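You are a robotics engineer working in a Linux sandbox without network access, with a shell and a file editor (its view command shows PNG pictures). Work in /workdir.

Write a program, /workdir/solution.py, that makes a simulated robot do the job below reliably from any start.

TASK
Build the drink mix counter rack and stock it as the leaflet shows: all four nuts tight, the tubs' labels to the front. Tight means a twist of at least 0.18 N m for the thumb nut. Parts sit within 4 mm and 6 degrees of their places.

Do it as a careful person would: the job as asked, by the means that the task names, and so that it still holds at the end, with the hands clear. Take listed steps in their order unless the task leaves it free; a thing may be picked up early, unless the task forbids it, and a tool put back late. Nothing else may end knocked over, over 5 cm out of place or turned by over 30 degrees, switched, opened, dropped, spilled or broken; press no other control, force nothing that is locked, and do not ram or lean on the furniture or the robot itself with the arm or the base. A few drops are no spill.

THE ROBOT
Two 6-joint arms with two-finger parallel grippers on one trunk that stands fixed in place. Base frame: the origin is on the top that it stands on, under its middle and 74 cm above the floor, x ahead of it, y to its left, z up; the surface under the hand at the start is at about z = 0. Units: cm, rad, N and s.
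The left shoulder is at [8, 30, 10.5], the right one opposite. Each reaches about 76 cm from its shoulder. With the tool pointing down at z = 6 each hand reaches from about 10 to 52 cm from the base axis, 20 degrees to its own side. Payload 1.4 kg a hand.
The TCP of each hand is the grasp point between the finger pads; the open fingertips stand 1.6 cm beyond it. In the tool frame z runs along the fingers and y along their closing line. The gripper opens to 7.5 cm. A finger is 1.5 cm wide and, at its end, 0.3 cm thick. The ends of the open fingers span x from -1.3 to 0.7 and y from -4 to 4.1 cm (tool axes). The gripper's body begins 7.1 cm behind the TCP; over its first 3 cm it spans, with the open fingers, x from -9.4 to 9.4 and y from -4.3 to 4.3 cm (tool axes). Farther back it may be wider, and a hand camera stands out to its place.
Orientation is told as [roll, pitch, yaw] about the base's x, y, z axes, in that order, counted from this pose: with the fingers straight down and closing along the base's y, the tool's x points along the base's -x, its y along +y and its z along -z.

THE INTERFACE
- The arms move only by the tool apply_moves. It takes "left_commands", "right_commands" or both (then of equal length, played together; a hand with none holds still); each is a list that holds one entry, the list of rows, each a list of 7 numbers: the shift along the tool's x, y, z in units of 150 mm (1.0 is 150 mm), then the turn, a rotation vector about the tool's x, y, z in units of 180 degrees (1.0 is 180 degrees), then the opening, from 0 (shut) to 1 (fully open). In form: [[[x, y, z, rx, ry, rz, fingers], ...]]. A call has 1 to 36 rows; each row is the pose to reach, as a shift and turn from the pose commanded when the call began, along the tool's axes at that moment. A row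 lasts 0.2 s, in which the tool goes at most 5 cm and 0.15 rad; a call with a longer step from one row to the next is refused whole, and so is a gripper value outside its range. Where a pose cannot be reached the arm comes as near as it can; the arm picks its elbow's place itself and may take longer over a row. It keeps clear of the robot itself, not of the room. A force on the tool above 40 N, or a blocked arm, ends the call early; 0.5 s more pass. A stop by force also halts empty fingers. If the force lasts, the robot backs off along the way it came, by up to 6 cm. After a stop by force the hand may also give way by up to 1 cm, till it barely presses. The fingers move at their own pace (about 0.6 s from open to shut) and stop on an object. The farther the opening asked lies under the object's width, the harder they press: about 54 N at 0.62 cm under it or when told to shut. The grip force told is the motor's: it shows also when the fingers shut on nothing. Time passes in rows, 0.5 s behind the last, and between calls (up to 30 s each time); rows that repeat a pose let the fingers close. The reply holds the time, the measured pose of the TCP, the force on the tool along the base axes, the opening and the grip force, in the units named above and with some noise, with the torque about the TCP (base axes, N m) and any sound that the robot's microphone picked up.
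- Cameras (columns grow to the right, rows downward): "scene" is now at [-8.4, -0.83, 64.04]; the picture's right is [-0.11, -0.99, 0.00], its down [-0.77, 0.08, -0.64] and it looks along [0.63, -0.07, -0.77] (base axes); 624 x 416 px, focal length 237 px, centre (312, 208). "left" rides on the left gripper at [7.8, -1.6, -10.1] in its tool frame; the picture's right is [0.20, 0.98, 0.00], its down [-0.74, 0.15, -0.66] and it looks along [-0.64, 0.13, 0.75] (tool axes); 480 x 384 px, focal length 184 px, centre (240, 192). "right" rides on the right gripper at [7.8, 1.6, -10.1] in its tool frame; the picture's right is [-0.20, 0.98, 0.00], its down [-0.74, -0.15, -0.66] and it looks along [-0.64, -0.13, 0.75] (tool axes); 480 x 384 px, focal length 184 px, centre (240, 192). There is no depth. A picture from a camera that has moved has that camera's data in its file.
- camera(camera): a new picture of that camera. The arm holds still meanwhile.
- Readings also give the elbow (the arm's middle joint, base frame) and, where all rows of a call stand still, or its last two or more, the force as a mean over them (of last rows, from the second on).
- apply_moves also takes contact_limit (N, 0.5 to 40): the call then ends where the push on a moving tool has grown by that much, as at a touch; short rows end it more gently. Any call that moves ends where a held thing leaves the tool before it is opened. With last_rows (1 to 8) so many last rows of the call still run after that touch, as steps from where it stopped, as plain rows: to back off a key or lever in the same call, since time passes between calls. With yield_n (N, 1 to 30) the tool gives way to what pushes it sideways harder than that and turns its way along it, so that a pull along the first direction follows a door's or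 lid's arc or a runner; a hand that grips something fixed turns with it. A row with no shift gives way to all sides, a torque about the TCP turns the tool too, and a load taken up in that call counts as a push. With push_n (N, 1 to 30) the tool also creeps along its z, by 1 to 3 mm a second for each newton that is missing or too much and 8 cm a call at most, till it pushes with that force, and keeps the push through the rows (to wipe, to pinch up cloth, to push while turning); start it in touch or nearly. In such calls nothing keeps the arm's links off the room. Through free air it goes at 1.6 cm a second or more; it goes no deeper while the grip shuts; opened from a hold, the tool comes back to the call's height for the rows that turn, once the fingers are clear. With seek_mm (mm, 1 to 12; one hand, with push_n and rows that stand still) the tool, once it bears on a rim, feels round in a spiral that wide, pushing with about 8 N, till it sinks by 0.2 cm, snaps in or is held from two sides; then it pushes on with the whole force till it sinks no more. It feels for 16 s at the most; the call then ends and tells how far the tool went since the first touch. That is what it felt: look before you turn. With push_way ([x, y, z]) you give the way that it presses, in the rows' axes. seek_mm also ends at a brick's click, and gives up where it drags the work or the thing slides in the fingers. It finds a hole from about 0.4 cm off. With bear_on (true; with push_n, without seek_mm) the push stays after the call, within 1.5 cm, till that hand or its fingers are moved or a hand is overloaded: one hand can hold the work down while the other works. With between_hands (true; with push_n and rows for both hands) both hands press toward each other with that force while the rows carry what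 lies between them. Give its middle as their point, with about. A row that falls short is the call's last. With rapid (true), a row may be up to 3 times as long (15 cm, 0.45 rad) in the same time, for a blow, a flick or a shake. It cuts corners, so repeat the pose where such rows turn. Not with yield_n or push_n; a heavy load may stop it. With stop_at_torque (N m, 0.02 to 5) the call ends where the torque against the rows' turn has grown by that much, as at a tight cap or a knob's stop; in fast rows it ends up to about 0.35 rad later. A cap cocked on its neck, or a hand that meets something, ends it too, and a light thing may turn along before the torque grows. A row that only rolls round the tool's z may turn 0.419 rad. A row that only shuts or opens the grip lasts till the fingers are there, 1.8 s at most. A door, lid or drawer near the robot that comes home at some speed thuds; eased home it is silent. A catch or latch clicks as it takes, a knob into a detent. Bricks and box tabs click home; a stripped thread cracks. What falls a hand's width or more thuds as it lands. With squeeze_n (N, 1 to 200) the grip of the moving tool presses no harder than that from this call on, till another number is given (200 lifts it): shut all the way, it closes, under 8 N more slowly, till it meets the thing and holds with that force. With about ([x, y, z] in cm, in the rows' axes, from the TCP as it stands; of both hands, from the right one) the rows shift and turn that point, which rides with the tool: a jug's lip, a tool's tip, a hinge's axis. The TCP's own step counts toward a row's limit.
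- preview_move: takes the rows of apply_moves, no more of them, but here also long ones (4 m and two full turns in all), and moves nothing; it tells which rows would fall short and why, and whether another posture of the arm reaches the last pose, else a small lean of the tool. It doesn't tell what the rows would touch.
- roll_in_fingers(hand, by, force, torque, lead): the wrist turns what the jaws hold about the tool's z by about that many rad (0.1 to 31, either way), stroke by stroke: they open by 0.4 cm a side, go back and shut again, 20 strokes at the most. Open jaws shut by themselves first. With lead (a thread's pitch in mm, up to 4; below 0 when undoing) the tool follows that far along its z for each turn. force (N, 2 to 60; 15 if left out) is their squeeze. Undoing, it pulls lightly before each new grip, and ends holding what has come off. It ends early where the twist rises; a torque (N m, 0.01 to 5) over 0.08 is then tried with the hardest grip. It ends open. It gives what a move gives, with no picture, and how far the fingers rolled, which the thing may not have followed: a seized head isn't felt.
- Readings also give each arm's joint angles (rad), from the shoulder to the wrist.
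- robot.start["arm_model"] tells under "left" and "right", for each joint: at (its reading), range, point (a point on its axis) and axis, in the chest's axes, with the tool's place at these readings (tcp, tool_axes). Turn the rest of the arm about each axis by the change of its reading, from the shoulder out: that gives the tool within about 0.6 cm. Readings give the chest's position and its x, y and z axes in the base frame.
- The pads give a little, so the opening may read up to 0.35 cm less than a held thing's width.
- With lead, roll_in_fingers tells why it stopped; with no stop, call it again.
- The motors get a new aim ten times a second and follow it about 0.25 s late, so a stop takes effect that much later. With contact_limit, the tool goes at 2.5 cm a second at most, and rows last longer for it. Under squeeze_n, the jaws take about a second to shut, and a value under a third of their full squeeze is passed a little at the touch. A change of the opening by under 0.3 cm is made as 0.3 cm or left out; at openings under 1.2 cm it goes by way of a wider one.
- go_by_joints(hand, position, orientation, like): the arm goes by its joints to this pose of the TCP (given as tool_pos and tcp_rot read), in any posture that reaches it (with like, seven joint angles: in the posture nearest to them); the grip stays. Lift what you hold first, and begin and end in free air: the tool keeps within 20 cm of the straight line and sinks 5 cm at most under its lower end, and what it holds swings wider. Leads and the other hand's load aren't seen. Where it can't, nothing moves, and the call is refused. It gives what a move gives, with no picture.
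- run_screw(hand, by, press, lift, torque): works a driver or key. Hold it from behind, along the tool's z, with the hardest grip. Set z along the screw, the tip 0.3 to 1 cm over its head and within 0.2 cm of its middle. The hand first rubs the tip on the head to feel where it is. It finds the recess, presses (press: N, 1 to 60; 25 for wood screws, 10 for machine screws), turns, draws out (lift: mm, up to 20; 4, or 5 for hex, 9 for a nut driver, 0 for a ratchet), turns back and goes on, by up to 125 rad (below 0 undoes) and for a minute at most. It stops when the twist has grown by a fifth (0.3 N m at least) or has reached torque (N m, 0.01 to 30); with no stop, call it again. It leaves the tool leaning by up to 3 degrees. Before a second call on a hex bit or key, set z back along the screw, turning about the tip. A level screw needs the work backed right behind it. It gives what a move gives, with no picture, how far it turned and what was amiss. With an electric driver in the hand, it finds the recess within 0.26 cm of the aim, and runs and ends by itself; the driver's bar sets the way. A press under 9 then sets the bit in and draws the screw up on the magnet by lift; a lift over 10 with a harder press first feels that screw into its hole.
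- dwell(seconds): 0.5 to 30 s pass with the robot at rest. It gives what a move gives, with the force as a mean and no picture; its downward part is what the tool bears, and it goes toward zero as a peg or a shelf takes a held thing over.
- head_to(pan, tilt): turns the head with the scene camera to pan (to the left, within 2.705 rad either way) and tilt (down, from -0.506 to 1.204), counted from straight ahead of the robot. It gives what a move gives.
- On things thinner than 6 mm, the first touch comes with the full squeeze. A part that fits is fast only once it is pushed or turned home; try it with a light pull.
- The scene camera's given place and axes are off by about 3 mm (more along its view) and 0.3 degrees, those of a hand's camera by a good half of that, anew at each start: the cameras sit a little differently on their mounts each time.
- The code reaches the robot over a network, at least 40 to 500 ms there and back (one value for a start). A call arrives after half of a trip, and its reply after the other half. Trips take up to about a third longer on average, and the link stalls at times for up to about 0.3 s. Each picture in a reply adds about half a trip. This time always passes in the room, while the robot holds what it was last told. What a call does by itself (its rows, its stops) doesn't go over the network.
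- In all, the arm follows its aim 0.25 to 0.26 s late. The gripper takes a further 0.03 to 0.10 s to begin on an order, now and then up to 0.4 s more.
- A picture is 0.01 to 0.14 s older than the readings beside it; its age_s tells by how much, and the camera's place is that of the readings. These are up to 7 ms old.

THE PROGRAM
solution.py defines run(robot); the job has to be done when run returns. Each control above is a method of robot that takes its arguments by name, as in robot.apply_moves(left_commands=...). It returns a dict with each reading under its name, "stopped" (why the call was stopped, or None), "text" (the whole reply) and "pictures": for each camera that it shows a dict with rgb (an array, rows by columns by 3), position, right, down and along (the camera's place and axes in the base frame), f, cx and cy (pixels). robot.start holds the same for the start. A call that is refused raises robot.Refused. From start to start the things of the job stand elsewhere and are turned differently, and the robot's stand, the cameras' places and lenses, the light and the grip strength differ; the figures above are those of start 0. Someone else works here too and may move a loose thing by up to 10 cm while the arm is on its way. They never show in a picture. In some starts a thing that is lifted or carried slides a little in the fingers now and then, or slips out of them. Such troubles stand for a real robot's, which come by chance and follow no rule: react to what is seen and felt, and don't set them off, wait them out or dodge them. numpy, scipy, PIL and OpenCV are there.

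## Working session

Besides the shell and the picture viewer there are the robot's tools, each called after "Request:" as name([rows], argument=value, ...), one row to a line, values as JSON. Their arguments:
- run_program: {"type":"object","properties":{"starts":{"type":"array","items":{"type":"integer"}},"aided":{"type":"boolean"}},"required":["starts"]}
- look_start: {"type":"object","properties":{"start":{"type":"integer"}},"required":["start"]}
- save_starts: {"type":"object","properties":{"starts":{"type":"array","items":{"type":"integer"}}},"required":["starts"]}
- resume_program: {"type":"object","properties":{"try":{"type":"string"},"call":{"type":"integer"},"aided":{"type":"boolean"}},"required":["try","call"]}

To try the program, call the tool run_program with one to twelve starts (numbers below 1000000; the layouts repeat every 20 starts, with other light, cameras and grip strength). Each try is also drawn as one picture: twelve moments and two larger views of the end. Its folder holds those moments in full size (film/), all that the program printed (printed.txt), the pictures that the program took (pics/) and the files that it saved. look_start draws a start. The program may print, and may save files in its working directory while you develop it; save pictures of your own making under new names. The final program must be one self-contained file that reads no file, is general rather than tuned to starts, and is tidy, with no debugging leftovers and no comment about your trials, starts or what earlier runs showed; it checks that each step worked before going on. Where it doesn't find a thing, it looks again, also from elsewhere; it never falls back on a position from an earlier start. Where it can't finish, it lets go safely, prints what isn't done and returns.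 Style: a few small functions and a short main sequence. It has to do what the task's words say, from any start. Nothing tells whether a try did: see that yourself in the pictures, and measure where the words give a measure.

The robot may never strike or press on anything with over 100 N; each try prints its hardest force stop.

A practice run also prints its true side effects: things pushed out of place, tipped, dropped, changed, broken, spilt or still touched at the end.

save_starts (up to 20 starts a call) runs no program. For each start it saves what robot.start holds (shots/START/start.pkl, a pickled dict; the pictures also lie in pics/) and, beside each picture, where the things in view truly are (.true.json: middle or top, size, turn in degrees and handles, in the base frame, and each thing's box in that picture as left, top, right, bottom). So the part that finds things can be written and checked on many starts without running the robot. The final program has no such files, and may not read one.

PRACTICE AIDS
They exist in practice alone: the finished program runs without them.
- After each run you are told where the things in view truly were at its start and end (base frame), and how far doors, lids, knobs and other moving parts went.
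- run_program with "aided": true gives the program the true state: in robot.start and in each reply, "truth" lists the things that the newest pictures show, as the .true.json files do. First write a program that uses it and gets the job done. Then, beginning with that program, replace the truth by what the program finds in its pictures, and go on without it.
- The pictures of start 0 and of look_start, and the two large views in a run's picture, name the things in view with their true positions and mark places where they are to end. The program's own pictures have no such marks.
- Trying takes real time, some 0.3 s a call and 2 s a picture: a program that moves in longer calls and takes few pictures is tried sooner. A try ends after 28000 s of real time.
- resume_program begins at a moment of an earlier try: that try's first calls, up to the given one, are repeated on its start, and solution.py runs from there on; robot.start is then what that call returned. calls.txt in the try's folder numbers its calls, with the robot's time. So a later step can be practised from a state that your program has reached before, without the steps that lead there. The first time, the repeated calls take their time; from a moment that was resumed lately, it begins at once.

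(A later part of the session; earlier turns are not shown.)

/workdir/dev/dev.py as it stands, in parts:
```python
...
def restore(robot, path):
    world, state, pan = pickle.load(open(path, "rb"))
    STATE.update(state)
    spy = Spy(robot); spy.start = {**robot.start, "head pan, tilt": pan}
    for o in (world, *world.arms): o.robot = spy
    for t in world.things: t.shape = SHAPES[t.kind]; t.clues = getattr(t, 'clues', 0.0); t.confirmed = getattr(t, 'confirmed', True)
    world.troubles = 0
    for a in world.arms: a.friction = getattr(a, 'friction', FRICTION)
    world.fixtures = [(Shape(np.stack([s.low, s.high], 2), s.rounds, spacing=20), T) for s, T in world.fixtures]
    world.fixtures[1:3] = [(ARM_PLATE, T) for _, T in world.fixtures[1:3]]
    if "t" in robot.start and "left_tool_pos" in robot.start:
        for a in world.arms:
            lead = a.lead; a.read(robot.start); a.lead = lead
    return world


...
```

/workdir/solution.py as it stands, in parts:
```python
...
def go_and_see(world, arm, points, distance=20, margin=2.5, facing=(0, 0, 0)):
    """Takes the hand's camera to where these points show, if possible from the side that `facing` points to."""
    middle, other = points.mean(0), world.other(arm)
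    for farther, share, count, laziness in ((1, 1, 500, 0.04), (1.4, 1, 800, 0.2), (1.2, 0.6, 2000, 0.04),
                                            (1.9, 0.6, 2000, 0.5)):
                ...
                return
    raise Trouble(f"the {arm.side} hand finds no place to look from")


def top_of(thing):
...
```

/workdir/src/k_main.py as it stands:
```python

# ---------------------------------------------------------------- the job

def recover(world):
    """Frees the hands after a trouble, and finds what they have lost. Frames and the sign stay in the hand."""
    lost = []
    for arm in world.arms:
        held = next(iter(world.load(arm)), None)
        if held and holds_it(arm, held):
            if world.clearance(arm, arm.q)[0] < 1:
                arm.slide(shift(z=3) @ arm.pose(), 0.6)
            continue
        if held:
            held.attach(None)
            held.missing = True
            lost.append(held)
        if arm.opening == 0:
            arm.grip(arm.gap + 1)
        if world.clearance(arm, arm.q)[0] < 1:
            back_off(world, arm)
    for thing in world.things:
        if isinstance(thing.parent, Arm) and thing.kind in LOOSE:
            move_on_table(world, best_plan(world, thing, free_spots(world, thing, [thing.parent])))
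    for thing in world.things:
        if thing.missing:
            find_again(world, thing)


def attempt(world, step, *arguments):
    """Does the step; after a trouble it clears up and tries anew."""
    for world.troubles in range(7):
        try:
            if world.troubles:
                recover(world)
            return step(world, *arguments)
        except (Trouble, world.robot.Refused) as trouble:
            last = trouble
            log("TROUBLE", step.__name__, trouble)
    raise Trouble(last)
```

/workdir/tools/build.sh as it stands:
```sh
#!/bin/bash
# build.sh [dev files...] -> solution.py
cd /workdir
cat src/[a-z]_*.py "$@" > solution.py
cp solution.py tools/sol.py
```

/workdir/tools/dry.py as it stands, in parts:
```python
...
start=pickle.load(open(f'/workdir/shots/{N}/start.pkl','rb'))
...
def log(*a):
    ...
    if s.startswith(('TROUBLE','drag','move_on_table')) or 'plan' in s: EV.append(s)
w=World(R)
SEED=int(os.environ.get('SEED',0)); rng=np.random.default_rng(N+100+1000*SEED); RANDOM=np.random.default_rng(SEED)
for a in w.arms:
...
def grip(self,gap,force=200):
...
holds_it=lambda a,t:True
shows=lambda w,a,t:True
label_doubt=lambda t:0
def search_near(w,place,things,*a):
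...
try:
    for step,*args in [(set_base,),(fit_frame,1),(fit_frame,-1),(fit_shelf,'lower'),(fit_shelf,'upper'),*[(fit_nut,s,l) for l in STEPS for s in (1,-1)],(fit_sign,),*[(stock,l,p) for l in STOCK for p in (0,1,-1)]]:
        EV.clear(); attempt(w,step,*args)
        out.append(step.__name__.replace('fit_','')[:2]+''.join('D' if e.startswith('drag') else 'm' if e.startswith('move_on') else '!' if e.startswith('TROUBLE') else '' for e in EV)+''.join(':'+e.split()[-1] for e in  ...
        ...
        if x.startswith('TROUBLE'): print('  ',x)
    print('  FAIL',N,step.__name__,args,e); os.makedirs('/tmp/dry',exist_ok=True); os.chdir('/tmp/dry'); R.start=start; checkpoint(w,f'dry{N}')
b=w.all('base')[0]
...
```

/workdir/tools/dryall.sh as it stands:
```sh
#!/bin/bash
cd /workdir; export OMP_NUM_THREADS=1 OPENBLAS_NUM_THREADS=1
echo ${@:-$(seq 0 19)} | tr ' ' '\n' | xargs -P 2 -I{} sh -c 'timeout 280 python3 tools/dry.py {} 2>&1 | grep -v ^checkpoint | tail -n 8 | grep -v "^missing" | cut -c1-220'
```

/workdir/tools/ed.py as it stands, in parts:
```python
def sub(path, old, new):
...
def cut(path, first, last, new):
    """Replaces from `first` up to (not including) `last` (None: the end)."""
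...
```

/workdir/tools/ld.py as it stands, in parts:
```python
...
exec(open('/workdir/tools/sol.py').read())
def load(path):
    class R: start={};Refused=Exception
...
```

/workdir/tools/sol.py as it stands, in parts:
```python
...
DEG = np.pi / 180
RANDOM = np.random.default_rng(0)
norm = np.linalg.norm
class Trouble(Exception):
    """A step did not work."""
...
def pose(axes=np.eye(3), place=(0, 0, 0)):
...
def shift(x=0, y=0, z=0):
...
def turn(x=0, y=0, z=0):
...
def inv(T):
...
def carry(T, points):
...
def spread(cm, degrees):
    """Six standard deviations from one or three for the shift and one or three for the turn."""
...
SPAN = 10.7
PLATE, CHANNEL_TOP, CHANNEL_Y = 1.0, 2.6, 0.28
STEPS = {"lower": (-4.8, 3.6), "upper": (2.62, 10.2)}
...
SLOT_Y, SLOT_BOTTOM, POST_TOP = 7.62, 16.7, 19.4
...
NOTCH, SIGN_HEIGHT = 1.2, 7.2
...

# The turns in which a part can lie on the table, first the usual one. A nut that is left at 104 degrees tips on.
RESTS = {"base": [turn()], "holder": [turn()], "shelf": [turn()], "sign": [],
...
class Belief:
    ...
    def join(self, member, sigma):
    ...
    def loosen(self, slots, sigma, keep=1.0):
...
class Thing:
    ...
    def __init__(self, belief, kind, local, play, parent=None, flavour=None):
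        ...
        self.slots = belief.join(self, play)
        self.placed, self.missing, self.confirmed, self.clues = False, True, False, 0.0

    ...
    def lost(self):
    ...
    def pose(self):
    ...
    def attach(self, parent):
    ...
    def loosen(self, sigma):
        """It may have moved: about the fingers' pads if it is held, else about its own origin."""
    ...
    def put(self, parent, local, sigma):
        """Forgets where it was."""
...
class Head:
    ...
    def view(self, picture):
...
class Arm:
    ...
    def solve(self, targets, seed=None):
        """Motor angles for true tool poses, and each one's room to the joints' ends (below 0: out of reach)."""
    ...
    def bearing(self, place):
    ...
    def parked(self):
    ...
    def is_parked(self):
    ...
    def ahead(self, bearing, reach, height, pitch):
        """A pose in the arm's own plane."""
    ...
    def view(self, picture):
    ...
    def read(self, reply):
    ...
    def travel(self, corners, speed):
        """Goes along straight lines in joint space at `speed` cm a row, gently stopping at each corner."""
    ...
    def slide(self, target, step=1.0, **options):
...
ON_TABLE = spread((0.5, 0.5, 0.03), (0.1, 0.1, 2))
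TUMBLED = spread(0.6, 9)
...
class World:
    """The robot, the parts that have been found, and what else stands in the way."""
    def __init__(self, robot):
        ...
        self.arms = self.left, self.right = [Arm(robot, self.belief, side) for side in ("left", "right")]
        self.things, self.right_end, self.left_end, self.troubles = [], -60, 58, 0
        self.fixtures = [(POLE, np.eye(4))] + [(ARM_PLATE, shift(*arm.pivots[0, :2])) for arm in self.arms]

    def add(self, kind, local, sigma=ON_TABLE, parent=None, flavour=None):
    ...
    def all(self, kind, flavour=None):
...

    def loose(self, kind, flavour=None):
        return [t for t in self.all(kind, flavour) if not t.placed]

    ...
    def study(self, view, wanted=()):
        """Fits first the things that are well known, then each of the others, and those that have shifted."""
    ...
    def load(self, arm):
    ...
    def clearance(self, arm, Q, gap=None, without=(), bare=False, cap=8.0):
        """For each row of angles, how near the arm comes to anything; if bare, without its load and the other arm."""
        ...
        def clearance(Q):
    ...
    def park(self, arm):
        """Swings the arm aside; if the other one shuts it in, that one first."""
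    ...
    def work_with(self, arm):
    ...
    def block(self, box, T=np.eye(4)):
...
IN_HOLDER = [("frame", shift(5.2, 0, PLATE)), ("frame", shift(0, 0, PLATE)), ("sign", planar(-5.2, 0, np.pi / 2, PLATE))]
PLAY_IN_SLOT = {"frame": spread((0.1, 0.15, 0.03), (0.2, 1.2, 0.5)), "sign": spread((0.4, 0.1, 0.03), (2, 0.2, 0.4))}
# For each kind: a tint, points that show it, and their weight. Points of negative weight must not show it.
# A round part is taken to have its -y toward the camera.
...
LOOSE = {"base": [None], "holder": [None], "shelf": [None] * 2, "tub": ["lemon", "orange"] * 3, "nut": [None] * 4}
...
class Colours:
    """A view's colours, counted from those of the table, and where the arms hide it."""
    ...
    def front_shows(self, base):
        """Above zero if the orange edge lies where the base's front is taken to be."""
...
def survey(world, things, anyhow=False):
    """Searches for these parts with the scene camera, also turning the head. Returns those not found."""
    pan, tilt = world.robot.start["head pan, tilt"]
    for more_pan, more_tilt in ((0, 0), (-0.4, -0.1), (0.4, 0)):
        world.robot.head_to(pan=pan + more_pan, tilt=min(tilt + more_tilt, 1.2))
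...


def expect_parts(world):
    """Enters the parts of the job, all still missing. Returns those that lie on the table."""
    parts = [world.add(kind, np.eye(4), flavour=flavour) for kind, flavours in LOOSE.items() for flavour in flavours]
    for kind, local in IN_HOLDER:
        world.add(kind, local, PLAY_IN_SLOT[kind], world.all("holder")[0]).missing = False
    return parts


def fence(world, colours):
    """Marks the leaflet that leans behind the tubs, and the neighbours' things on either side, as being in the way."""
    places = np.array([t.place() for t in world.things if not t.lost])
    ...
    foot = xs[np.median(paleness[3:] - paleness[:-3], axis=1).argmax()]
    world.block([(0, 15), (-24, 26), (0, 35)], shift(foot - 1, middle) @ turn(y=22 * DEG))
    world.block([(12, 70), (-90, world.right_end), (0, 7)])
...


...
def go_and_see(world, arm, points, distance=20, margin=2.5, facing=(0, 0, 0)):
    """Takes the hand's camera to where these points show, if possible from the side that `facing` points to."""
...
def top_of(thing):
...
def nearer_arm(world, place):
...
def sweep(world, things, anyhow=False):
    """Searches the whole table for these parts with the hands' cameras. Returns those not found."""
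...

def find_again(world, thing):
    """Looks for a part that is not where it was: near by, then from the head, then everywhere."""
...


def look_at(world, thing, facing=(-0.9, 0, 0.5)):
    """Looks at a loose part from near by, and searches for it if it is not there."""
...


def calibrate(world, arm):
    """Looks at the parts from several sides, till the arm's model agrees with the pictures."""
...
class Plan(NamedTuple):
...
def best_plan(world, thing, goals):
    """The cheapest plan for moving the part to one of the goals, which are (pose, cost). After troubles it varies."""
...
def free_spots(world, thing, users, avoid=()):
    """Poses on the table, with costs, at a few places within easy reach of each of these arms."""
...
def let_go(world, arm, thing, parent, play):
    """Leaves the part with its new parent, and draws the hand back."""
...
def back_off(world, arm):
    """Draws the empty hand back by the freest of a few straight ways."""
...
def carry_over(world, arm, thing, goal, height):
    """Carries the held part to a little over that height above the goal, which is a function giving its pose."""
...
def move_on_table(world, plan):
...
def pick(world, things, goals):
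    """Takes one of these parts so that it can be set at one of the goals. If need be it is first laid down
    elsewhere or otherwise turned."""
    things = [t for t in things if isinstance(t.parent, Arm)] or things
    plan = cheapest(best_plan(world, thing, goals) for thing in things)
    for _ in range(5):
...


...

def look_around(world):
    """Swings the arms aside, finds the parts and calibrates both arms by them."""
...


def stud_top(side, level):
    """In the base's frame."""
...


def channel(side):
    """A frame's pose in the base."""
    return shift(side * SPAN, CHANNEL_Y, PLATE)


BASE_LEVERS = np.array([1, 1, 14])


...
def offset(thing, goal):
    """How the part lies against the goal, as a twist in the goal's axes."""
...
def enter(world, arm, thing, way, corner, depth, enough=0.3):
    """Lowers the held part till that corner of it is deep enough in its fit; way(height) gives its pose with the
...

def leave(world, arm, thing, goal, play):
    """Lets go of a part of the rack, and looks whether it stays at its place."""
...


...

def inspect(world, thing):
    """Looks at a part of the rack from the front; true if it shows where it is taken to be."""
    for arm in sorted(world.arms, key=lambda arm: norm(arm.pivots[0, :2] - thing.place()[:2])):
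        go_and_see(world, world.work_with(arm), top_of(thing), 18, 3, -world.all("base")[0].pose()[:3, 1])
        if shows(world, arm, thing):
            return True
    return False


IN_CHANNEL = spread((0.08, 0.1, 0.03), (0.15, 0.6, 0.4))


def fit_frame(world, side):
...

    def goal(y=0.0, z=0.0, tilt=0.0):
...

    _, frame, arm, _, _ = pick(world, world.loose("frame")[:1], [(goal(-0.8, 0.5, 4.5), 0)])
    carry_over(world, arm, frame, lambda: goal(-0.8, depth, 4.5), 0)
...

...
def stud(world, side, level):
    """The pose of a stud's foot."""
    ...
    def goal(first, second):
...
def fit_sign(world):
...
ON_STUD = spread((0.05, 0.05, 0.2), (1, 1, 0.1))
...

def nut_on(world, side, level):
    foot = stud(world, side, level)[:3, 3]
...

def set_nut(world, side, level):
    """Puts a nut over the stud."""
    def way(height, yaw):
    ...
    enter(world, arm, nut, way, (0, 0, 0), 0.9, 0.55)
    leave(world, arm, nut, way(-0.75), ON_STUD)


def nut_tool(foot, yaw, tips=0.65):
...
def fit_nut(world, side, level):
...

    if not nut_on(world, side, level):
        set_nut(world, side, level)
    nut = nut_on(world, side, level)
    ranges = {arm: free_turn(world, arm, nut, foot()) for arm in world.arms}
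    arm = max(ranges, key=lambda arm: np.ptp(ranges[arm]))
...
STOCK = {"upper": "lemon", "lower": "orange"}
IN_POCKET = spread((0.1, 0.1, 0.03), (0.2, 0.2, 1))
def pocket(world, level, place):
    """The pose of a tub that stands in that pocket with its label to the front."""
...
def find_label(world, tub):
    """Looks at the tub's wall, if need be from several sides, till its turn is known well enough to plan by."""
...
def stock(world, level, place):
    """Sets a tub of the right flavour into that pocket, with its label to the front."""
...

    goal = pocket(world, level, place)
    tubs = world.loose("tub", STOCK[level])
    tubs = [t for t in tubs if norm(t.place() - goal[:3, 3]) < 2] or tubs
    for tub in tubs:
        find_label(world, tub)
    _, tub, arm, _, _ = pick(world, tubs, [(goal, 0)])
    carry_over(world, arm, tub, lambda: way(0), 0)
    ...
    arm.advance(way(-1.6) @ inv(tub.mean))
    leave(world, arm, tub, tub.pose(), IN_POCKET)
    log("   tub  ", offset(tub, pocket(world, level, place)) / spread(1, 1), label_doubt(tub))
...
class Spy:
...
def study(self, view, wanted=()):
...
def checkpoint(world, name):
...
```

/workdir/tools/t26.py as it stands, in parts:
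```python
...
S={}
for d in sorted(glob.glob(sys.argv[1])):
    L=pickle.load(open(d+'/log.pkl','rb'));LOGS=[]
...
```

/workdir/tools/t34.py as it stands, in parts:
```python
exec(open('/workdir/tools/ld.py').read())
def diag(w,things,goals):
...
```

```bash
cd /workdir; cat > /tmp/e4.py <<'EOF'
exec(open('tools/ed.py').read())
# --- world
sub('d','self.things, self.right_end, self.left_end, self.troubles = [], -60, 58, 0','self.things, self.right_end, self.left_end, self.surveyed, self.troubles = [], -60, 58, False, 0')
sub('d','''    def loose(self, kind, flavour=None):''','''    def the(self, kind):
        return self.all(kind)[0]

    def at(self, kind, T):
        """The part of this kind that is at about that pose's place, if any."""
        return next((t for t in self.all(kind) if not t.lost and norm(t.place() - T[:3, 3]) < 2), None)

    def loose(self, kind, flavour=None):''')
import glob,re
for f in glob.glob('src/*.py'):
    s=open(f).read(); s2=re.sub(r'world\.all\(("\w+")\)\[0\]',r'world.the(\1)',s); open(f,'w').write(s2)
sub('b','self.placed, self.missing, self.confirmed, self.clues = False, True, False, 0.0','self.placed, self.missing, self.confirmed, self.clues, self.seat = False, True, False, 0.0, None')
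# --- survey
sub('e','''    pan, tilt = world.robot.start["head pan, tilt"]
''','''    pan, tilt = world.robot.start["head pan, tilt"] + RANDOM.normal(size=2) * 0.1 * (world.troubles > 0)
''')
cut('e','def expect_parts(','def fence(','''def expect_parts(world):
    """Enters the parts of the job, all still missing."""
    for kind, flavours in LOOSE.items():
        for flavour in flavours:
            world.add(kind, np.eye(4), flavour=flavour)
    for kind, local in IN_HOLDER:
        world.add(kind, local, PLAY_IN_SLOT[kind], world.the("holder")).missing = False


''')
sub('e','''    world.block([(0, 15), (-24, 26), (0, 35)], shift''','''    del world.fixtures[3:]
    world.block([(0, 15), (-24, 26), (0, 35)], shift''')
cut('g','def look_around(','def stud_top(','''def swing_aside(world):
    """Takes the arms out of the head's view, high over whatever stands on the table."""
    for arm in world.arms:
        if not arm.is_parked():
            arm.slide(arm.ahead(arm.bearing(arm.pose()[:3, 3]), 24, 22, 32 * DEG), 3)
            arm.travel(arm.solve([arm.ahead(arm.sign * 80 * DEG, 24, 24, 36 * DEG), arm.parked()])[0], 3.8)


def look_around(world):
    """Finds the parts, and calibrates both arms by them."""
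    for arm in world.arms:
        world.park(arm)
    missing, base = survey(world, [t for t in world.things if t.missing]), world.the("base")
    if base.lost or world.the("holder").lost:
        raise Trouble("the base or the frames are not to be found")
    colours = Colours(world, world.view(world.head))
    if colours.front_shows(base) < 0:
        base.put(None, base.pose() @ turn(z=np.pi), ON_TABLE)
    fence(world, colours)
    for arm in world.arms:
        calibrate(world, arm)
    if missing and sweep(world, missing):
        raise Trouble("not all parts are to be found")
    for thing in sorted(world.things, key=lambda t: t.place()[1])[::-1]:
        if not thing.parent and not thing.confirmed:
            look_at(world, thing)
    world.surveyed = True


''')
cut('g','def channel(side):','BASE_LEVERS = np','')
sub('a','''# The turns in which a part can lie''','''
def channel(side):
    """A frame's pose in the base."""
    return shift(side * SPAN, CHANNEL_Y, PLATE)


# The turns in which a part can lie''')
# --- finding again
cut('f','def find_again(','def look_at(','''def vacant_slots(world, thing):
    """Where a frame or the sign can stand, as (parent, pose in it): in the holder, then in the rack."""
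    in_rack = {"frame": [channel(1), channel(-1)], "sign": [shift(0, CHANNEL_Y + SLOT_Y, PLATE + SLOT_BOTTOM - NOTCH)]}
    slots = [(world.the("holder"), local) for kind, local in IN_HOLDER if kind == thing.kind]
    slots += [(world.the("base"), local) for local in in_rack.get(thing.kind, [])]
    return [(parent, local) for parent, local in slots if not world.at(thing.kind, parent.pose() @ local)]


def stands_in_slot(world, thing):
    """Looks whether a lost frame or sign stands in a slot near its last place, even askew."""
    last = thing.pose()
    for parent, local in vacant_slots(world, thing):
        if norm(carry(parent.pose(), local[:3, 3]) - last[:3, 3]) < 8:
            thing.put(parent, local, ASKEW[thing.kind])
            thing.missing = False
            arm = world.work_with(nearer_arm(world, thing.place()))
            go_and_see(world, arm, top_of(thing), 24, 4, thing.pose()[:3, int(thing.kind == "sign")] * -0.5)
            if shows(world, arm, thing):
                return True
            thing.put(None, last, TUMBLED)
            thing.missing = True
    return False


def find_again(world, thing):
    """Looks for a part that is not where it was: near by, then from the head, then everywhere."""
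    thing = thing.parent if thing.parent is world.the("holder") else thing
    thing.attach(None)
    thing.missing, thing.placed, anyhow = True, False, thing.kind not in ("base", "holder")
    if not stands_in_slot(world, thing) and search_near(world, thing.place(), [thing], 16, anyhow):
        world.park(nearer_arm(world, thing.place()))
        if survey(world, [thing], anyhow) and sweep(world, [thing], anyhow):
            raise Trouble(f"a {thing} is not to be found")
    if thing.shape.round:
        search_near(world, thing.place(), [thing], 3.5, anyhow, 17)


''')
sub('e','''# For each kind: a tint''','''ASKEW = {"frame": spread((0.3, 1.2, 0.5), (5, 4, 1.5)), "sign": spread((1.5, 0.3, 0.6), (6, 4, 1.5))}
# For each kind: a tint''')
sub('f','''    things = [t for t in things if isinstance(t.parent, Arm)] or things
''','''    things = [t for t in things if isinstance(t.parent, Arm) or norm(t.place() - goals[0][0][:3, 3]) < 3.5] or things
''')
# --- build
cut('h','def leave(','def inspect(','''def leave(world, arm, thing, seat, play, left_at=None):
    """Lets go of a part of the rack, and looks whether it stays in its seat."""
    base, other = world.the("base"), world.other(arm)
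    let_go(world, arm, thing, base, play)
    thing.seat = inv(base.pose()) @ seat
    thing.put(base, thing.seat if left_at is None else inv(base.pose()) @ left_at, play * 2)
    seen = not other.is_parked() and shows(world, other, thing) or shows(world, arm, thing)
    log("   end  ", offset(thing, seat) / spread(1, 1), seen, label_doubt(thing))
    if not seen or thing.kind == "tub" and label_doubt(thing) > 4:
        inspect(world, thing)
        log("   end  ", offset(thing, seat) / spread(1, 1), seen, label_doubt(thing))
    thing.placed = sits(world, thing)
    if not thing.placed:
        raise Trouble(f"a {thing} does not sit right")


def sits(world, thing):
    miss = offset(thing, world.the("base").pose() @ thing.seat)
    aside, above = {"nut": (0.5, 0.7), "tub": (0.32, 0.3)}.get(thing.kind, (0.5, 0.3))
    return norm(miss[:2]) < aside and abs(miss[2]) < above and norm(miss[3:]) < 4 * DEG


''')
cut('h','def inspect(','IN_CHANNEL =','''def inspect(world, thing):
    """Looks at a part of the rack from the front, to make sure that it is there."""
    for arm in sorted(world.arms, key=lambda arm: norm(arm.pivots[0, :2] - thing.place()[:2])):
        go_and_see(world, world.work_with(arm), top_of(thing), 18, 3, -world.the("base").pose()[:3, 1])
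        if shows(world, arm, thing):
            return
    thing.missing, thing.placed = True, False
    raise Trouble(f"a {thing} is not at its place")


''')
sub('h','''    _, frame, arm, _, _ = pick(world, world.loose("frame")[:1], [(goal(-0.8, 0.5, 4.5), 0)])''','''    _, frame, arm, _, _ = pick(world, world.loose("frame"), [(goal(-0.8, 0.5, 4.5), 0)])''')
# --- nuts
cut('i','def nut_on(','def set_nut(','')
sub('i','''    if not nut_on(world, side, level):
        set_nut(world, side, level)
    nut = nut_on(world, side, level)
''','''    nut = world.at("nut", stud(world, side, level))
    if not nut or not nut.placed:
        nut = set_nut(world, side, level)
    elif world.troubles:
        nut.loosen(ON_STUD)
        inspect(world, nut)
''')
sub('i','''    leave(world, arm, nut, way(-0.75), ON_STUD)
''','''    leave(world, arm, nut, way(-0.75), ON_STUD)
    return nut
''')
sub('i','''    """Puts a nut over the stud."""''','''    """Puts a nut over the stud, and returns it."""''')
cut('j','    goal = pocket(world, level, place)','    for tub in tubs:','''    goal, tubs = pocket(world, level, place), world.loose("tub", STOCK[level])
''')
sub('j','''    for tub in tubs:
        find_label(world, tub)
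''','''    if (tub := world.at("tub", goal)) and tub.placed:
        return
    for tub in tubs:
        find_label(world, tub)
''')
cut('j','    leave(world, arm, tub, tub.pose(), IN_POCKET)',None,'''    leave(world, arm, tub, pocket(world, level, place), IN_POCKET, tub.pose())
''')
open('src/k_main.py','w').write('''

# ---------------------------------------------------------------- the job

POCKETS = list(itertools.product(STOCK, (0, 1, -1)))


def check_rack(world):
    """Looks over the rack with both hands, and sets the sign and the tubs right if they have shifted."""
    parts, front = world.all("sign") + world.all("tub"), -world.the("base").pose()[:3, 1]
    for _ in range(3):
        unseen = [part for part in parts if part.placed]
        for part in unseen:
            part.loosen(part.play)
        for arm in world.arms:
            go_and_see(world, world.work_with(arm), np.array([top_of(part).mean(0) for part in parts]), 24, 4, 2 * front)
            seen = world.study(world.view(arm))
            unseen = [part for part in unseen if part not in seen or not seen[part].fits]
        for part in unseen:
            inspect(world, part)
        for part in parts:
            part.placed = part.placed and sits(world, part)
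            log("   check", part, part.placed, part.seat is not None and offset(part, world.the("base").pose() @ part.seat) / spread(1, 1))
        if all(part.placed for part in parts):
            return
        if world.loose("sign"):
            fit_sign(world)
        for level, place in POCKETS:
            stock(world, level, place)
    raise Trouble("the sign or a tub does not stay at its place")


def put_away(world, thing):
    """Sets a held part down on the table, or if it cannot stand there, in the holder."""
    def way(height):
        return holder.pose() @ local @ shift(z=CHANNEL_TOP - PLATE + height)

    arm = thing.parent
    if thing.kind in LOOSE:
        move_on_table(world, best_plan(world, thing, free_spots(world, thing, [arm])))
    else:
        holder, local = vacant_slots(world, thing)[0]
        carry_over(world, arm, thing, lambda: way(0), 0)
        enter(world, arm, thing, way, (0, 0, 0), 1.8, 1.2)
        let_go(world, arm, thing, holder, PLAY_IN_SLOT[thing.kind])


def free_hands(world, keep=()):
    """Draws the hands clear of what they touch, and puts away what they hold, except for these kinds."""
    for arm in world.arms:
        held = next(iter(world.load(arm)), None)
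        if held and holds_it(arm, held):
            if world.clearance(arm, arm.q)[0] < 1:
                arm.slide(shift(z=3) @ arm.pose(), 0.6)
            continue
        if held:
            held.attach(None)
            held.missing = True
        if arm.opening == 0:
            arm.grip(arm.gap + 1)
        if world.clearance(arm, arm.q)[0] < 1:
            back_off(world, arm)
    for thing in world.things:
        if isinstance(thing.parent, Arm) and thing.kind not in keep:
            put_away(world, thing)


def recover(world):
    """Clears up after a trouble, and finds what has been lost. At first, a frame or the sign stays in the hand."""
    free_hands(world, keep=() if world.troubles == 4 else ("frame", "sign"))
    for thing in world.things:
        if thing.missing and world.surveyed:
            find_again(world, thing)


def attempt(world, step, *arguments):
    """Does the step, and tries anew after a trouble. Returns None, or the last trouble if it never worked."""
    for world.troubles in range(8):
        try:
            if world.troubles:
                recover(world)
            step(world, *arguments)
            return None
        except (Trouble, world.robot.Refused, ValueError, IndexError) as trouble:
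            last = trouble
            log("TROUBLE", step.__name__, trouble, "" if isinstance(trouble, Trouble) else traceback.format_exc())
    return last


def withdraw(world):
    free_hands(world)
    for arm in world.arms:
        world.park(arm)


SIDES = {1: "right", -1: "left"}
JOB = {"clearing the view": [swing_aside], "finding the parts": [look_around], "setting the base": [set_base],
       **{f"the {name} frame": [fit_frame, side] for side, name in SIDES.items()},
       **{f"the {level} shelf": [fit_shelf, level] for level in STEPS},
       **{f"the {level} {name} nut": [fit_nut, side, level] for level in STEPS for side, name in SIDES.items()},
       "the sign": [fit_sign],
       **{f"{STOCK[level]} tub {k % 3 + 1}": [stock, level, place] for k, (level, place) in enumerate(POCKETS)},
       "the last check": [check_rack]}


def run(robot):
    world, steps = World(robot), list(JOB)
    expect_parts(world)
    while steps and not (trouble := attempt(world, *JOB[steps[0]])):
        steps.pop(0)
    if steps:
        print(f"Stopped, as {trouble}. Not done: {', '.join(steps)}.")
    world.surveyed = False
    if trouble := attempt(world, withdraw):
        print(f"The hands are not clear, as {trouble}.")
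''')
open('dev/x10.py','w').write('''

_World_init = World.__init__
def _init(self, robot):
    _World_init(self, Spy(robot))
World.__init__ = _init
_attempt = attempt
def attempt(world, step, *a):
    r = _attempt(world, step, *a)
    name = step.__name__ + "".join(map(str, a))
    if r: checkpoint(world, "fail")
    elif name in ("look_around", "set_base", "fit_shelfupper", "fit_nut-1upper", "fit_sign", "check_rack"): checkpoint(world, step.__name__)
    return r
''')
EOF
python3 /tmp/e4.py; grep -n "check_place\|nut_on\|expect_parts" src/*.py tools/dry.py tools/t24.py tools/t26.py
```

```text
src/e_find.py:179:def expect_parts(world):
src/k_main.py:108:    expect_parts(world)
tools/dry.py:21:parts=expect_parts(w)
tools/dry.py:60:    if not nut_on(w,side,level): set_nut(w,side,level)
tools/dry.py:61:    nut=nut_on(w,side,level); foot=stud(w,side,level)[:3,3]
tools/t24.py:11:    miss=survey(w,expect_parts(w))
tools/t26.py:13:    miss=survey(w,expect_parts(w))
```

```bash
cd /workdir; cat > /tmp/e5.py <<'EOF'
exec(open('tools/ed.py').read())
sub('h','pick(world, world.loose("frame"), [','pick(world, world.loose("frame")[:1], [')
sub('dev/x10.py','    r = _attempt(world, step, *a)','    log("STEP", step.__name__, *a)\n    r = _attempt(world, step, *a)')
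sub('dev/dev.py',"    world.troubles = 0\n","    world.troubles = 0; world.surveyed = True\n")
sub('tools/dry.py','parts=expect_parts(w)','expect_parts(w); parts=[t for t in w.things if t.missing]; w.surveyed=True')
sub('tools/dry.py','''    if not nut_on(w,side,level): set_nut(w,side,level)
    nut=nut_on(w,side,level); foot''','''    nut=w.at('nut',stud(w,side,level)) or set_nut(w,side,level)
    foot''')
sub('tools/dry.py',"for p in (0,1,-1)]]:","for p in (0,1,-1)],(check_rack,),(withdraw,)]:")
sub('tools/dry.py',"EV.clear(); attempt(w,step,*args)","EV.clear(); r=_attempt(w,step,*args)\n        if r: raise Trouble(r)")
sub('tools/dry.py',"w=World(R)\n","World.__init__=_World_init; w=World(R); w.view=lambda a:None; w.study=lambda *a:{}\n")
sub('tools/dry.py',"checkpoint(w,f'dry{N}')","del w.view,w.study; checkpoint(w,f'dry{N}')")
for f in ('t24','t26'):
    sub(f'tools/{f}.py','miss=survey(w,expect_parts(w))','expect_parts(w); miss=survey(w,[t for t in w.things if t.missing])')
sub('tools/ld.py',"def load(path):","World.__init__=globals().get('_World_init',World.__init__)\ndef load(path):")
sub('tools/t24.py',"for d in sorted","World.__init__=_World_init\nfor d in sorted")
sub('tools/t26.py',"for d in sorted","World.__init__=_World_init\nfor d in sorted")
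EOF
python3 /tmp/e5.py; tools/build.sh dev/dev.py dev/x10.py; time SEED=2 tools/dryall.sh
```

```text
0 cpu 27 rows 861s [19.  0.] -89 semmmmD 70 13.0 3.6 0 True fr fr sh sh nu:85 nu:85 nu:55 nu:55 si st st st st st st ch wi
1 cpu 28 rows 852s [20. -4.] -90 semmD 60 8.0 2.2 0 True fr fr sh sh nu:80 nu:95 nu:50 nu:60 si st st stm st st stm ch wi
3 cpu 28 rows 839s [20. -3.] -89 semmmD 60 6.0 3.1 0 True fr fr sh sh nu:80 nu:95 nu:50 nu:60 si st st st st st st ch wi
2 cpu 31 rows 895s [19. -3.] -89 semmmDD 60 7.0 2.8 0 True fr fr sh sh nu:80 nu:50 nu:50 nu:60 si st st stm st st stm ch wi
4 cpu 27 rows 814s [24. -8.] -102 semmmD 60 9.0 3.1 0 True fr fr sh sh nu:80 nu:95 nu:45 nu:45 si st st st st st st ch wi
5 cpu 31 rows 887s [21. -6.] -101 semmmDDD 60 12.0 1.1 0 True fr fr sh sh nu:90 nu:100 nu:55 nu:50 si st st st st st st ch wi
   6 ['lower'] TROUBLE fit_shelf the left hand finds no place to look from 
6 cpu 42 rows 869s [21.  6.] -80 semmmD 60 14.0 3.0 0 True fr fr sh!m sh nu:100 nu:90 nu:50 nu:55 si st st st st st st ch wi
7 cpu 37 rows 946s [20.  0.] -91 semmmD 70 13.0 3.2 0 True fr fr sh sh nu:95 nu:85 nu:55 nu:55 si st stm stm st stm st ch wi
8 cpu 27 rows 813s [21. -6.] -101 semmmD 50 13.0 1.5 0 True fr fr sh sh nu:90 nu:100 nu:55 nu:45 si st st st st st st ch wi
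9 cpu 29 rows 866s [19. -0.] -90 semmmD 70 12.0 3.3 0 True fr fr sh sh nu:85 nu:85 nu:55 nu:55 si st st stm st st st ch wi
10 cpu 29 rows 862s [21.  3.] -89 semDD 60 19.0 4.7 0 True fr fr sh sh nu:85 nu:80 nu:55 nu:50 si st st stm st st st ch wi
11 cpu 27 rows 825s [19. -3.] -89 semmmD 60 6.0 2.6 0 True fr fr sh sh nu:80 nu:60 nu:50 nu:60 si st st st st st st ch wi
12 cpu 31 rows 842s [21. -1.] -90 semmD 70 8.0 4.4 0 True fr fr sh sh nu:80 nu:95 nu:50 nu:55 si st st stm st st st ch wi
13 cpu 31 rows 871s [21.  6.] -77 semmmD 60 14.0 3.1 0 True fr fr sh sh nu:85 nu:85 nu:45 nu:60 si st st st st st st ch wi
14 cpu 31 rows 890s [19. -3.] -90 semmmD 70 6.0 2.8 0 True fr fr sh sh nu:80 nu:95 nu:50 nu:60 si st st st st st stm ch wi
15 cpu 31 rows 878s [21. -5.] -99 semmmmD 60 15.0 4.1 0 True fr fr sh sh nu:85 nu:95 nu:55 nu:50 si st st stm st st st ch wi
16 cpu 30 rows 879s [21.  4.] -92 semmmD 60 17.0 3.1 0 True fr fr sh sh nu:95 nu:75 nu:60 nu:45 si st st stm st st stm ch wi
17 cpu 35 rows 910s [19. -0.] -90 semmmmD 60 11.0 1.9 0 True fr fr sh sh nu:90 nu:85 nu:55 nu:55 si st st stm st st stm ch wi
18 cpu 28 rows 819s [21. -2.] -91 semmD 70 7.0 4.4 0 True fr fr sh sh nu:80 nu:95 nu:50 nu:55 si st st stm st st st ch wi
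19 cpu 31 rows 895s [21. -0.] -92 semmmDD 70 16.0 5.1 0 True fr fr sh sh nu:95 nu:95 nu:55 nu:50 si st st stm st st st ch wi
real	5m15.246s
user	10m11.507s
sys	0m3.352s
```

```bash
cd /workdir; export OMP_NUM_THREADS=1; (python3 tools/t24.py 'runs/008_start10*' > /tmp/a.txt 2>&1 &) ; python3 tools/t24.py 'runs/008_start11*' > /tmp/b.txt 2>&1; sleep 5; cat /tmp/a.txt /tmp/b.txt | cut -c1-170
```

```text
110 3 ['nut'] [0.2 0.1 0.2 0.2 0.2 0.2 0.3 0.3 0.3 0.3 0.3 0.3] 5.4
113 1 [] [1.4 1.1 1.  1.4 1.4 1.3 1.4 1.3 1.3 1.5 1.5 1.5 1.7] 4.2
115 1 [] [0.8 0.9 1.1 0.9 0.9 0.8 0.8 0.8 0.9 0.7 0.7 0.8 0.7] 4.5
119 1 [] [0.2 0.3 0.2 0.3 0.4 0.3 0.3 0.2 0.2 0.3 0.4 0.3 0.3] 4.4
```

```bash
cd /workdir; cat /tmp/a.txt | cut -c1-170; cat > /tmp/e6.py <<'EOF'
exec(open('tools/ed.py').read())
sub('f','''                return
    raise Trouble(f"the {arm.side} hand finds no place to look from")
''','''                return
    log("TROUBLE no viewpoint")
''')
sub('f','"""Takes the hand\'s camera to where these points show, if possible from the side that `facing` points to."""','"""Takes the hand\'s camera, if it can, to where these points show, best from the side that `facing` points to."""')
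EOF
python3 /tmp/e6.py; tools/build.sh dev/dev.py dev/x10.py; python3 -c "
import ast;ast.parse(open('solution.py').read())"
```

```text
(no output)
```

```bash
cd /workdir; sleep 20; cat /tmp/a.txt | cut -c1-170; ps aux | grep t24 | head -3; ls -d runs/008*
```

```text
100 1 [] [0.4 0.4 0.5 0.4 0.3 0.3 0.6 0.6 0.5 0.2 0.1 0.2 0.1] 5.1
101 1 [] [0.4 0.4 0.4 0.6 0.6 0.6 0.5 0.5 0.5 0.6 0.6 0.7 0.5] 5.2
102 3 [] [0.3 0.4 0.3 0.4 0.3 0.4 0.4 0.5 0.5 0.1 0.1 0.1 0.1] 6.2
103 1 [] [0.4 0.4 0.4 0.1 0.1 0.1 0.2 0.1 0.1 0.3 0.3 0.4 0.3] 5.0
104 1 [] [0.1 0.4 0.4 0.2 0.1 0.3 0.4 0.4 0.2 0.2 0.2 0.2 0.2] 4.2
105 2 [] [0.5 0.6 0.7 0.8 0.8 0.7 0.7 0.9 0.7 0.4 0.5 0.4 0.4] 5.8
106 1 [] [1.2 0.9 1.  1.1 1.3 1.1 1.1 1.5 1.2 0.5 0.4 0.5 0.7] 4.4
108 1 [] [0.4 0.6 0.5 0.6 0.5 0.4 0.6 0.6 0.7 0.2 0.2 0.3 0.3] 5.1
agent     8750  0.0  0.0   4320  2644 ?        S    18:41   0:00 grep t24
runs/008_start100
runs/008_start101
runs/008_start102
runs/008_start103
runs/008_start104
runs/008_start105
runs/008_start106
runs/008_start108
runs/008_start110
runs/008_start113
runs/008_start115
runs/008_start119
```

Request:
run_program(starts=[107,109,111,114], aided=true)

```text
start 107: the program ran to its end; ended at 1795 s after 1118 calls; force stops 0; side effects: none; picture: runs/039_start107/film.png
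truly, at the start (base frame, cm): counter rack base middle [28.5, -14.0, 1.3], turned -86.0 degrees; side frame middle [42.6, 10.2, 10.7], turned -91.0 degrees; side frame middle [42.5, 5.0, 10.7], turned -91.0 degrees; header sign middle [42.6, 15.4, 4.6], turned -1.0 degrees; small shelf middle [28.5, -32.5, 0.9], turned 2.0 degrees; orange drink mix tub middle [49.7, -1.5, 3.1], turned -66.0 degrees; orange drink mix tub middle [45.2, -24.1, 3.1], turned 2.0 degrees; orange drink mix tub middle [48.2, -32.5, 3.1], turned -12.0 degrees; small shelf middle [32.5, -43.1, 0.9], turned -7.0 degrees; lemon drink mix tub middle [44.6, -8.8, 3.1], turned 42.0 degrees; lemon drink mix tub middle [45.6, -16.7, 3.1], turned -60.0 degrees; lemon drink mix tub middle [56.6, -42.1, 3.1], turned 64.0 degrees; thumb nut middle [34.5, 26.6, 0.8], turned 50.0 degrees; thumb nut middle [24.1, 14.9, 0.8], turned -101.0 degrees; thumb nut middle [18.4, 3.5, 0.8], turned -72.0 degrees; thumb nut middle [27.9, 2.3, 0.8], turned -78.0 degrees
truly, at the end (base frame, cm): counter rack base middle [19.6, -1.4, 1.3], turned -91.0 degrees; side frame middle [19.9, 9.3, 10.7], turned -91.0 degrees; side frame middle [19.8, -12.0, 10.7], turned -91.0 degrees; header sign middle [42.6, 15.4, 4.6], turned -1.0 degrees; small shelf middle [22.4, -1.5, 12.1], turned 90.0 degrees; orange drink mix tub middle [49.7, -1.5, 3.1], turned -66.0 degrees; orange drink mix tub middle [45.2, -24.1, 3.1], turned 2.0 degrees; orange drink mix tub middle [49.5, -33.0, 3.1], turned -15.0 degrees; small shelf middle [15.0, -1.3, 5.5], turned 89.0 degrees; lemon drink mix tub middle [44.6, -8.8, 3.1], turned 42.0 degrees; lemon drink mix tub middle [45.6, -16.7, 3.1], turned -60.0 degrees; lemon drink mix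 tub middle [56.6, -42.1, 3.1], turned 64.0 degrees; thumb nut middle [22.4, -12.1, 12.3], turned 2.0 degrees; thumb nut middle [15.1, 9.3, 5.7], turned -11.0 degrees; thumb nut middle [37.4, -13.6, 0.8], turned -128.0 degrees; thumb nut middle [15.0, -12.0, 5.7], turned 31.0 degrees
checkpoint look_around 38 122.8
checkpoint set_base 129 274.8
checkpoint fit_shelf 297 538.4
checkpoint fail 1111 1775.3
Stopped, as a nut does not go in. Not done: the upper left nut, the sign, lemon tub 1, lemon tub 2, lemon tub 3, orange tub 1, orange tub 2, orange tub 3, the last check.

start 109: the program ran to its end; ended at 2653 s after 1293 calls; force stops 0; side effects: none; picture: runs/039_start109/film.png
truly, at the start (base frame, cm): counter rack base middle [28.6, -8.6, 1.3], turned -88.0 degrees; side frame middle [41.8, 16.3, 10.7], turned -92.0 degrees; side frame middle [41.6, 11.1, 10.7], turned -92.0 degrees; header sign middle [42.0, 21.5, 4.6], turned -2.0 degrees; small shelf middle [31.3, -27.0, 0.9], turned 0.0 degrees; orange drink mix tub middle [43.5, 4.3, 3.1], turned -48.0 degrees; orange drink mix tub middle [44.4, -18.6, 3.1], turned -43.0 degrees; orange drink mix tub middle [50.1, -26.3, 3.1], turned -102.0 degrees; small shelf middle [29.1, -37.0, 0.9], turned -2.0 degrees; lemon drink mix tub middle [48.7, -3.5, 3.1], turned 23.0 degrees; lemon drink mix tub middle [49.1, -10.6, 3.1], turned -73.0 degrees; lemon drink mix tub middle [48.4, -37.8, 3.1], turned -73.0 degrees; thumb nut middle [19.4, 18.0, 0.8], turned -83.0 degrees; thumb nut middle [14.6, 10.7, 0.8], turned -64.0 degrees; thumb nut middle [28.0, 12.7, 0.8], turned -79.0 degrees; thumb nut middle [19.9, 10.8, 0.8], turned -68.0 degrees
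truly, at the end (base frame, cm): counter rack base middle [19.3, 1.4, 1.3], turned -90.0 degrees; side frame middle [19.5, 12.1, 10.7], turned -90.0 degrees; side frame middle [19.6, -9.3, 10.7], turned -90.0 degrees; header sign middle [27.1, 1.6, 20.0], turned -90.0 degrees; small shelf middle [22.2, 1.4, 12.1], turned 90.0 degrees; orange drink mix tub middle [14.8, 1.6, 8.1], turned -87.0 degrees; orange drink mix tub middle [14.9, 6.7, 8.1], turned -90.0 degrees; orange drink mix tub middle [14.8, -3.8, 8.1], turned -91.0 degrees; small shelf middle [14.8, 1.3, 5.5], turned 90.0 degrees; lemon drink mix tub middle [22.3, -3.9, 14.7], turned -89.0 degrees; lemon drink mix tub middle [22.4, 1.4, 14.7], turned -90.0 degrees; lemon drink mix tub middle [22.4, 6.8, 14.7], turned -89.0 degrees; thumb nut middle [14.7, 12.1, 5.7], turned -173.0 degrees; thumb nut middle [14.8, -9.3, 5.7], turned -119.0 degrees; thumb nut middle [22.1, 12.1, 12.3], turned -144.0 degrees; thumb nut middle [22.2, -9.3, 12.3], turned -172.0 degrees
checkpoint look_around 38 120.6
checkpoint set_base 152 325.7
checkpoint fit_shelf 332 632.5
checkpoint fit_nut 851 1780.3
checkpoint fit_sign 895 1842.3
checkpoint check_rack 1291 2641.8

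start 111: the program ran to its end; ended at 1885 s after 1015 calls; force stops 0; side effects: none; picture: runs/039_start111/film.png
truly, at the start (base frame, cm): counter rack base middle [32.3, -12.7, 1.3], turned -88.0 degrees; side frame middle [41.4, 15.3, 10.7], turned -106.0 degrees; side frame middle [40.0, 10.3, 10.7], turned -106.0 degrees; header sign middle [42.9, 20.3, 4.6], turned -16.0 degrees; small shelf middle [26.0, -31.3, 0.9], turned -4.0 degrees; orange drink mix tub middle [48.9, -1.1, 3.1], turned -72.0 degrees; orange drink mix tub middle [47.0, -24.2, 3.1], turned -36.0 degrees; orange drink mix tub middle [50.0, -35.0, 3.1], turned -119.0 degrees; small shelf middle [30.6, -42.6, 0.9], turned 6.0 degrees; lemon drink mix tub middle [50.0, -9.3, 3.1], turned -129.0 degrees; lemon drink mix tub middle [49.2, -17.0, 3.1], turned -81.0 degrees; lemon drink mix tub middle [51.9, -44.6, 3.1], turned 113.0 degrees; thumb nut middle [21.8, 20.4, 0.8], turned -90.0 degrees; thumb nut middle [20.1, 4.8, 0.8], turned -112.0 degrees; thumb nut middle [14.0, 4.0, 0.8], turned -76.0 degrees; thumb nut middle [18.0, -8.2, 0.8], turned -100.0 degrees
truly, at the end (base frame, cm): counter rack base middle [18.4, -2.6, 1.3], turned -90.0 degrees; side frame middle [18.6, 8.1, 10.7], turned -90.0 degrees; side frame middle [18.8, -13.2, 10.7], turned -90.0 degrees; header sign middle [26.3, -2.6, 20.0], turned -89.0 degrees; small shelf middle [14.0, -2.7, 5.5], turned 90.0 degrees; orange drink mix tub middle [14.0, -2.4, 8.1], turned -90.0 degrees; orange drink mix tub middle [14.0, 2.6, 8.1], turned -90.0 degrees; orange drink mix tub middle [14.1, -7.8, 8.1], turned -90.0 degrees; small shelf middle [21.2, -2.6, 12.1], turned 91.0 degrees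; lemon drink mix tub middle [21.4, -7.7, 14.7], turned -91.0 degrees; lemon drink mix tub middle [21.3, -2.4, 14.7], turned -91.0 degrees; lemon drink mix tub middle [21.4, 2.8, 14.7], turned -90.0 degrees; thumb nut middle [13.8, 8.1, 5.7], turned 163.0 degrees; thumb nut middle [21.2, 8.1, 12.3], turned -5.0 degrees; thumb nut middle [14.0, -13.3, 5.7], turned -71.0 degrees; thumb nut middle [21.4, -13.2, 12.3], turned 93.0 degrees
checkpoint look_around 39 115.5
checkpoint set_base 124 262.0
checkpoint fit_shelf 277 513.4
checkpoint fit_nut 748 1425.6
checkpoint fit_sign 795 1482.8
checkpoint check_rack 1013 1874.4

start 114: the program ran to its end; ended at 514 s after 276 calls; force stops 0; side effects: none; picture: runs/039_start114/film.png
truly, at the start (base frame, cm): counter rack base middle [29.1, -18.4, 1.3], turned -97.0 degrees; side frame middle [42.0, 9.1, 10.7], turned -99.0 degrees; side frame middle [41.1, 4.0, 10.7], turned -99.0 degrees; header sign middle [42.8, 14.2, 4.6], turned -9.0 degrees; small shelf middle [31.2, -37.2, 0.9], turned 2.0 degrees; orange drink mix tub middle [50.8, -5.8, 3.1], turned -13.0 degrees; orange drink mix tub middle [46.5, -29.0, 3.1], turned -13.0 degrees; orange drink mix tub middle [50.4, -36.3, 3.1], turned -110.0 degrees; small shelf middle [27.8, -47.5, 0.9], turned 2.0 degrees; lemon drink mix tub middle [48.8, -14.3, 3.1], turned -116.0 degrees; lemon drink mix tub middle [49.1, -22.3, 3.1], turned -90.0 degrees; thumb nut middle [23.1, 17.3, 0.8], turned -21.0 degrees; thumb nut middle [17.8, 11.5, 0.8], turned -56.0 degrees; thumb nut middle [15.3, 0.5, 0.8], turned -62.0 degrees; thumb nut middle [25.7, 1.5, 0.8], turned -105.0 degrees; green spray bottle middle [28.9, 48.2, 5.9], turned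 -90.0 degrees
truly, at the end (base frame, cm): counter rack base middle [18.6, 0.0, 1.3], turned -89.0 degrees; side frame middle [18.7, 10.7, 10.7], turned -89.0 degrees; side frame middle [19.0, -10.7, 10.7], turned -89.0 degrees; header sign middle [42.8, 14.3, 4.6], turned -10.0 degrees; small shelf middle [14.1, -0.1, 5.5], turned 91.0 degrees; orange drink mix tub middle [50.8, -5.8, 3.1], turned -13.0 degrees; orange drink mix tub middle [46.5, -29.0, 3.1], turned -13.0 degrees; orange drink mix tub middle [50.4, -36.3, 3.1], turned -110.0 degrees; small shelf middle [34.7, -50.2, 0.9], turned 1.0 degrees; lemon drink mix tub middle [48.8, -14.3, 3.1], turned -116.0 degrees; lemon drink mix tub middle [49.1, -22.3, 3.1], turned -90.0 degrees; lemon drink mix tub middle [57.9, -44.1, 3.1], turned -37.0 degrees; thumb nut middle [37.2, 25.3, 0.8], turned -158.0 degrees; thumb nut middle [27.3, 25.2, 0.8], turned 36.0 degrees; thumb nut middle [7.2, -50.5, 0.8], turned -97.0 degrees; thumb nut middle [41.0, -30.8, 0.8], turned 83.0 degrees
checkpoint look_around 38 112.9
checkpoint set_base 147 300.3
checkpoint fail 275 504.3
Stopped, as neither hand can take a shelf to its place. Not done: the upper shelf, the lower right nut, the lower left nut, the upper right nut, the upper left nut, the sign, lemon tub 1, lemon tub 2, lemon tub 3, orange tub 1, orange tub 2, orange tub 3, the last check.
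```

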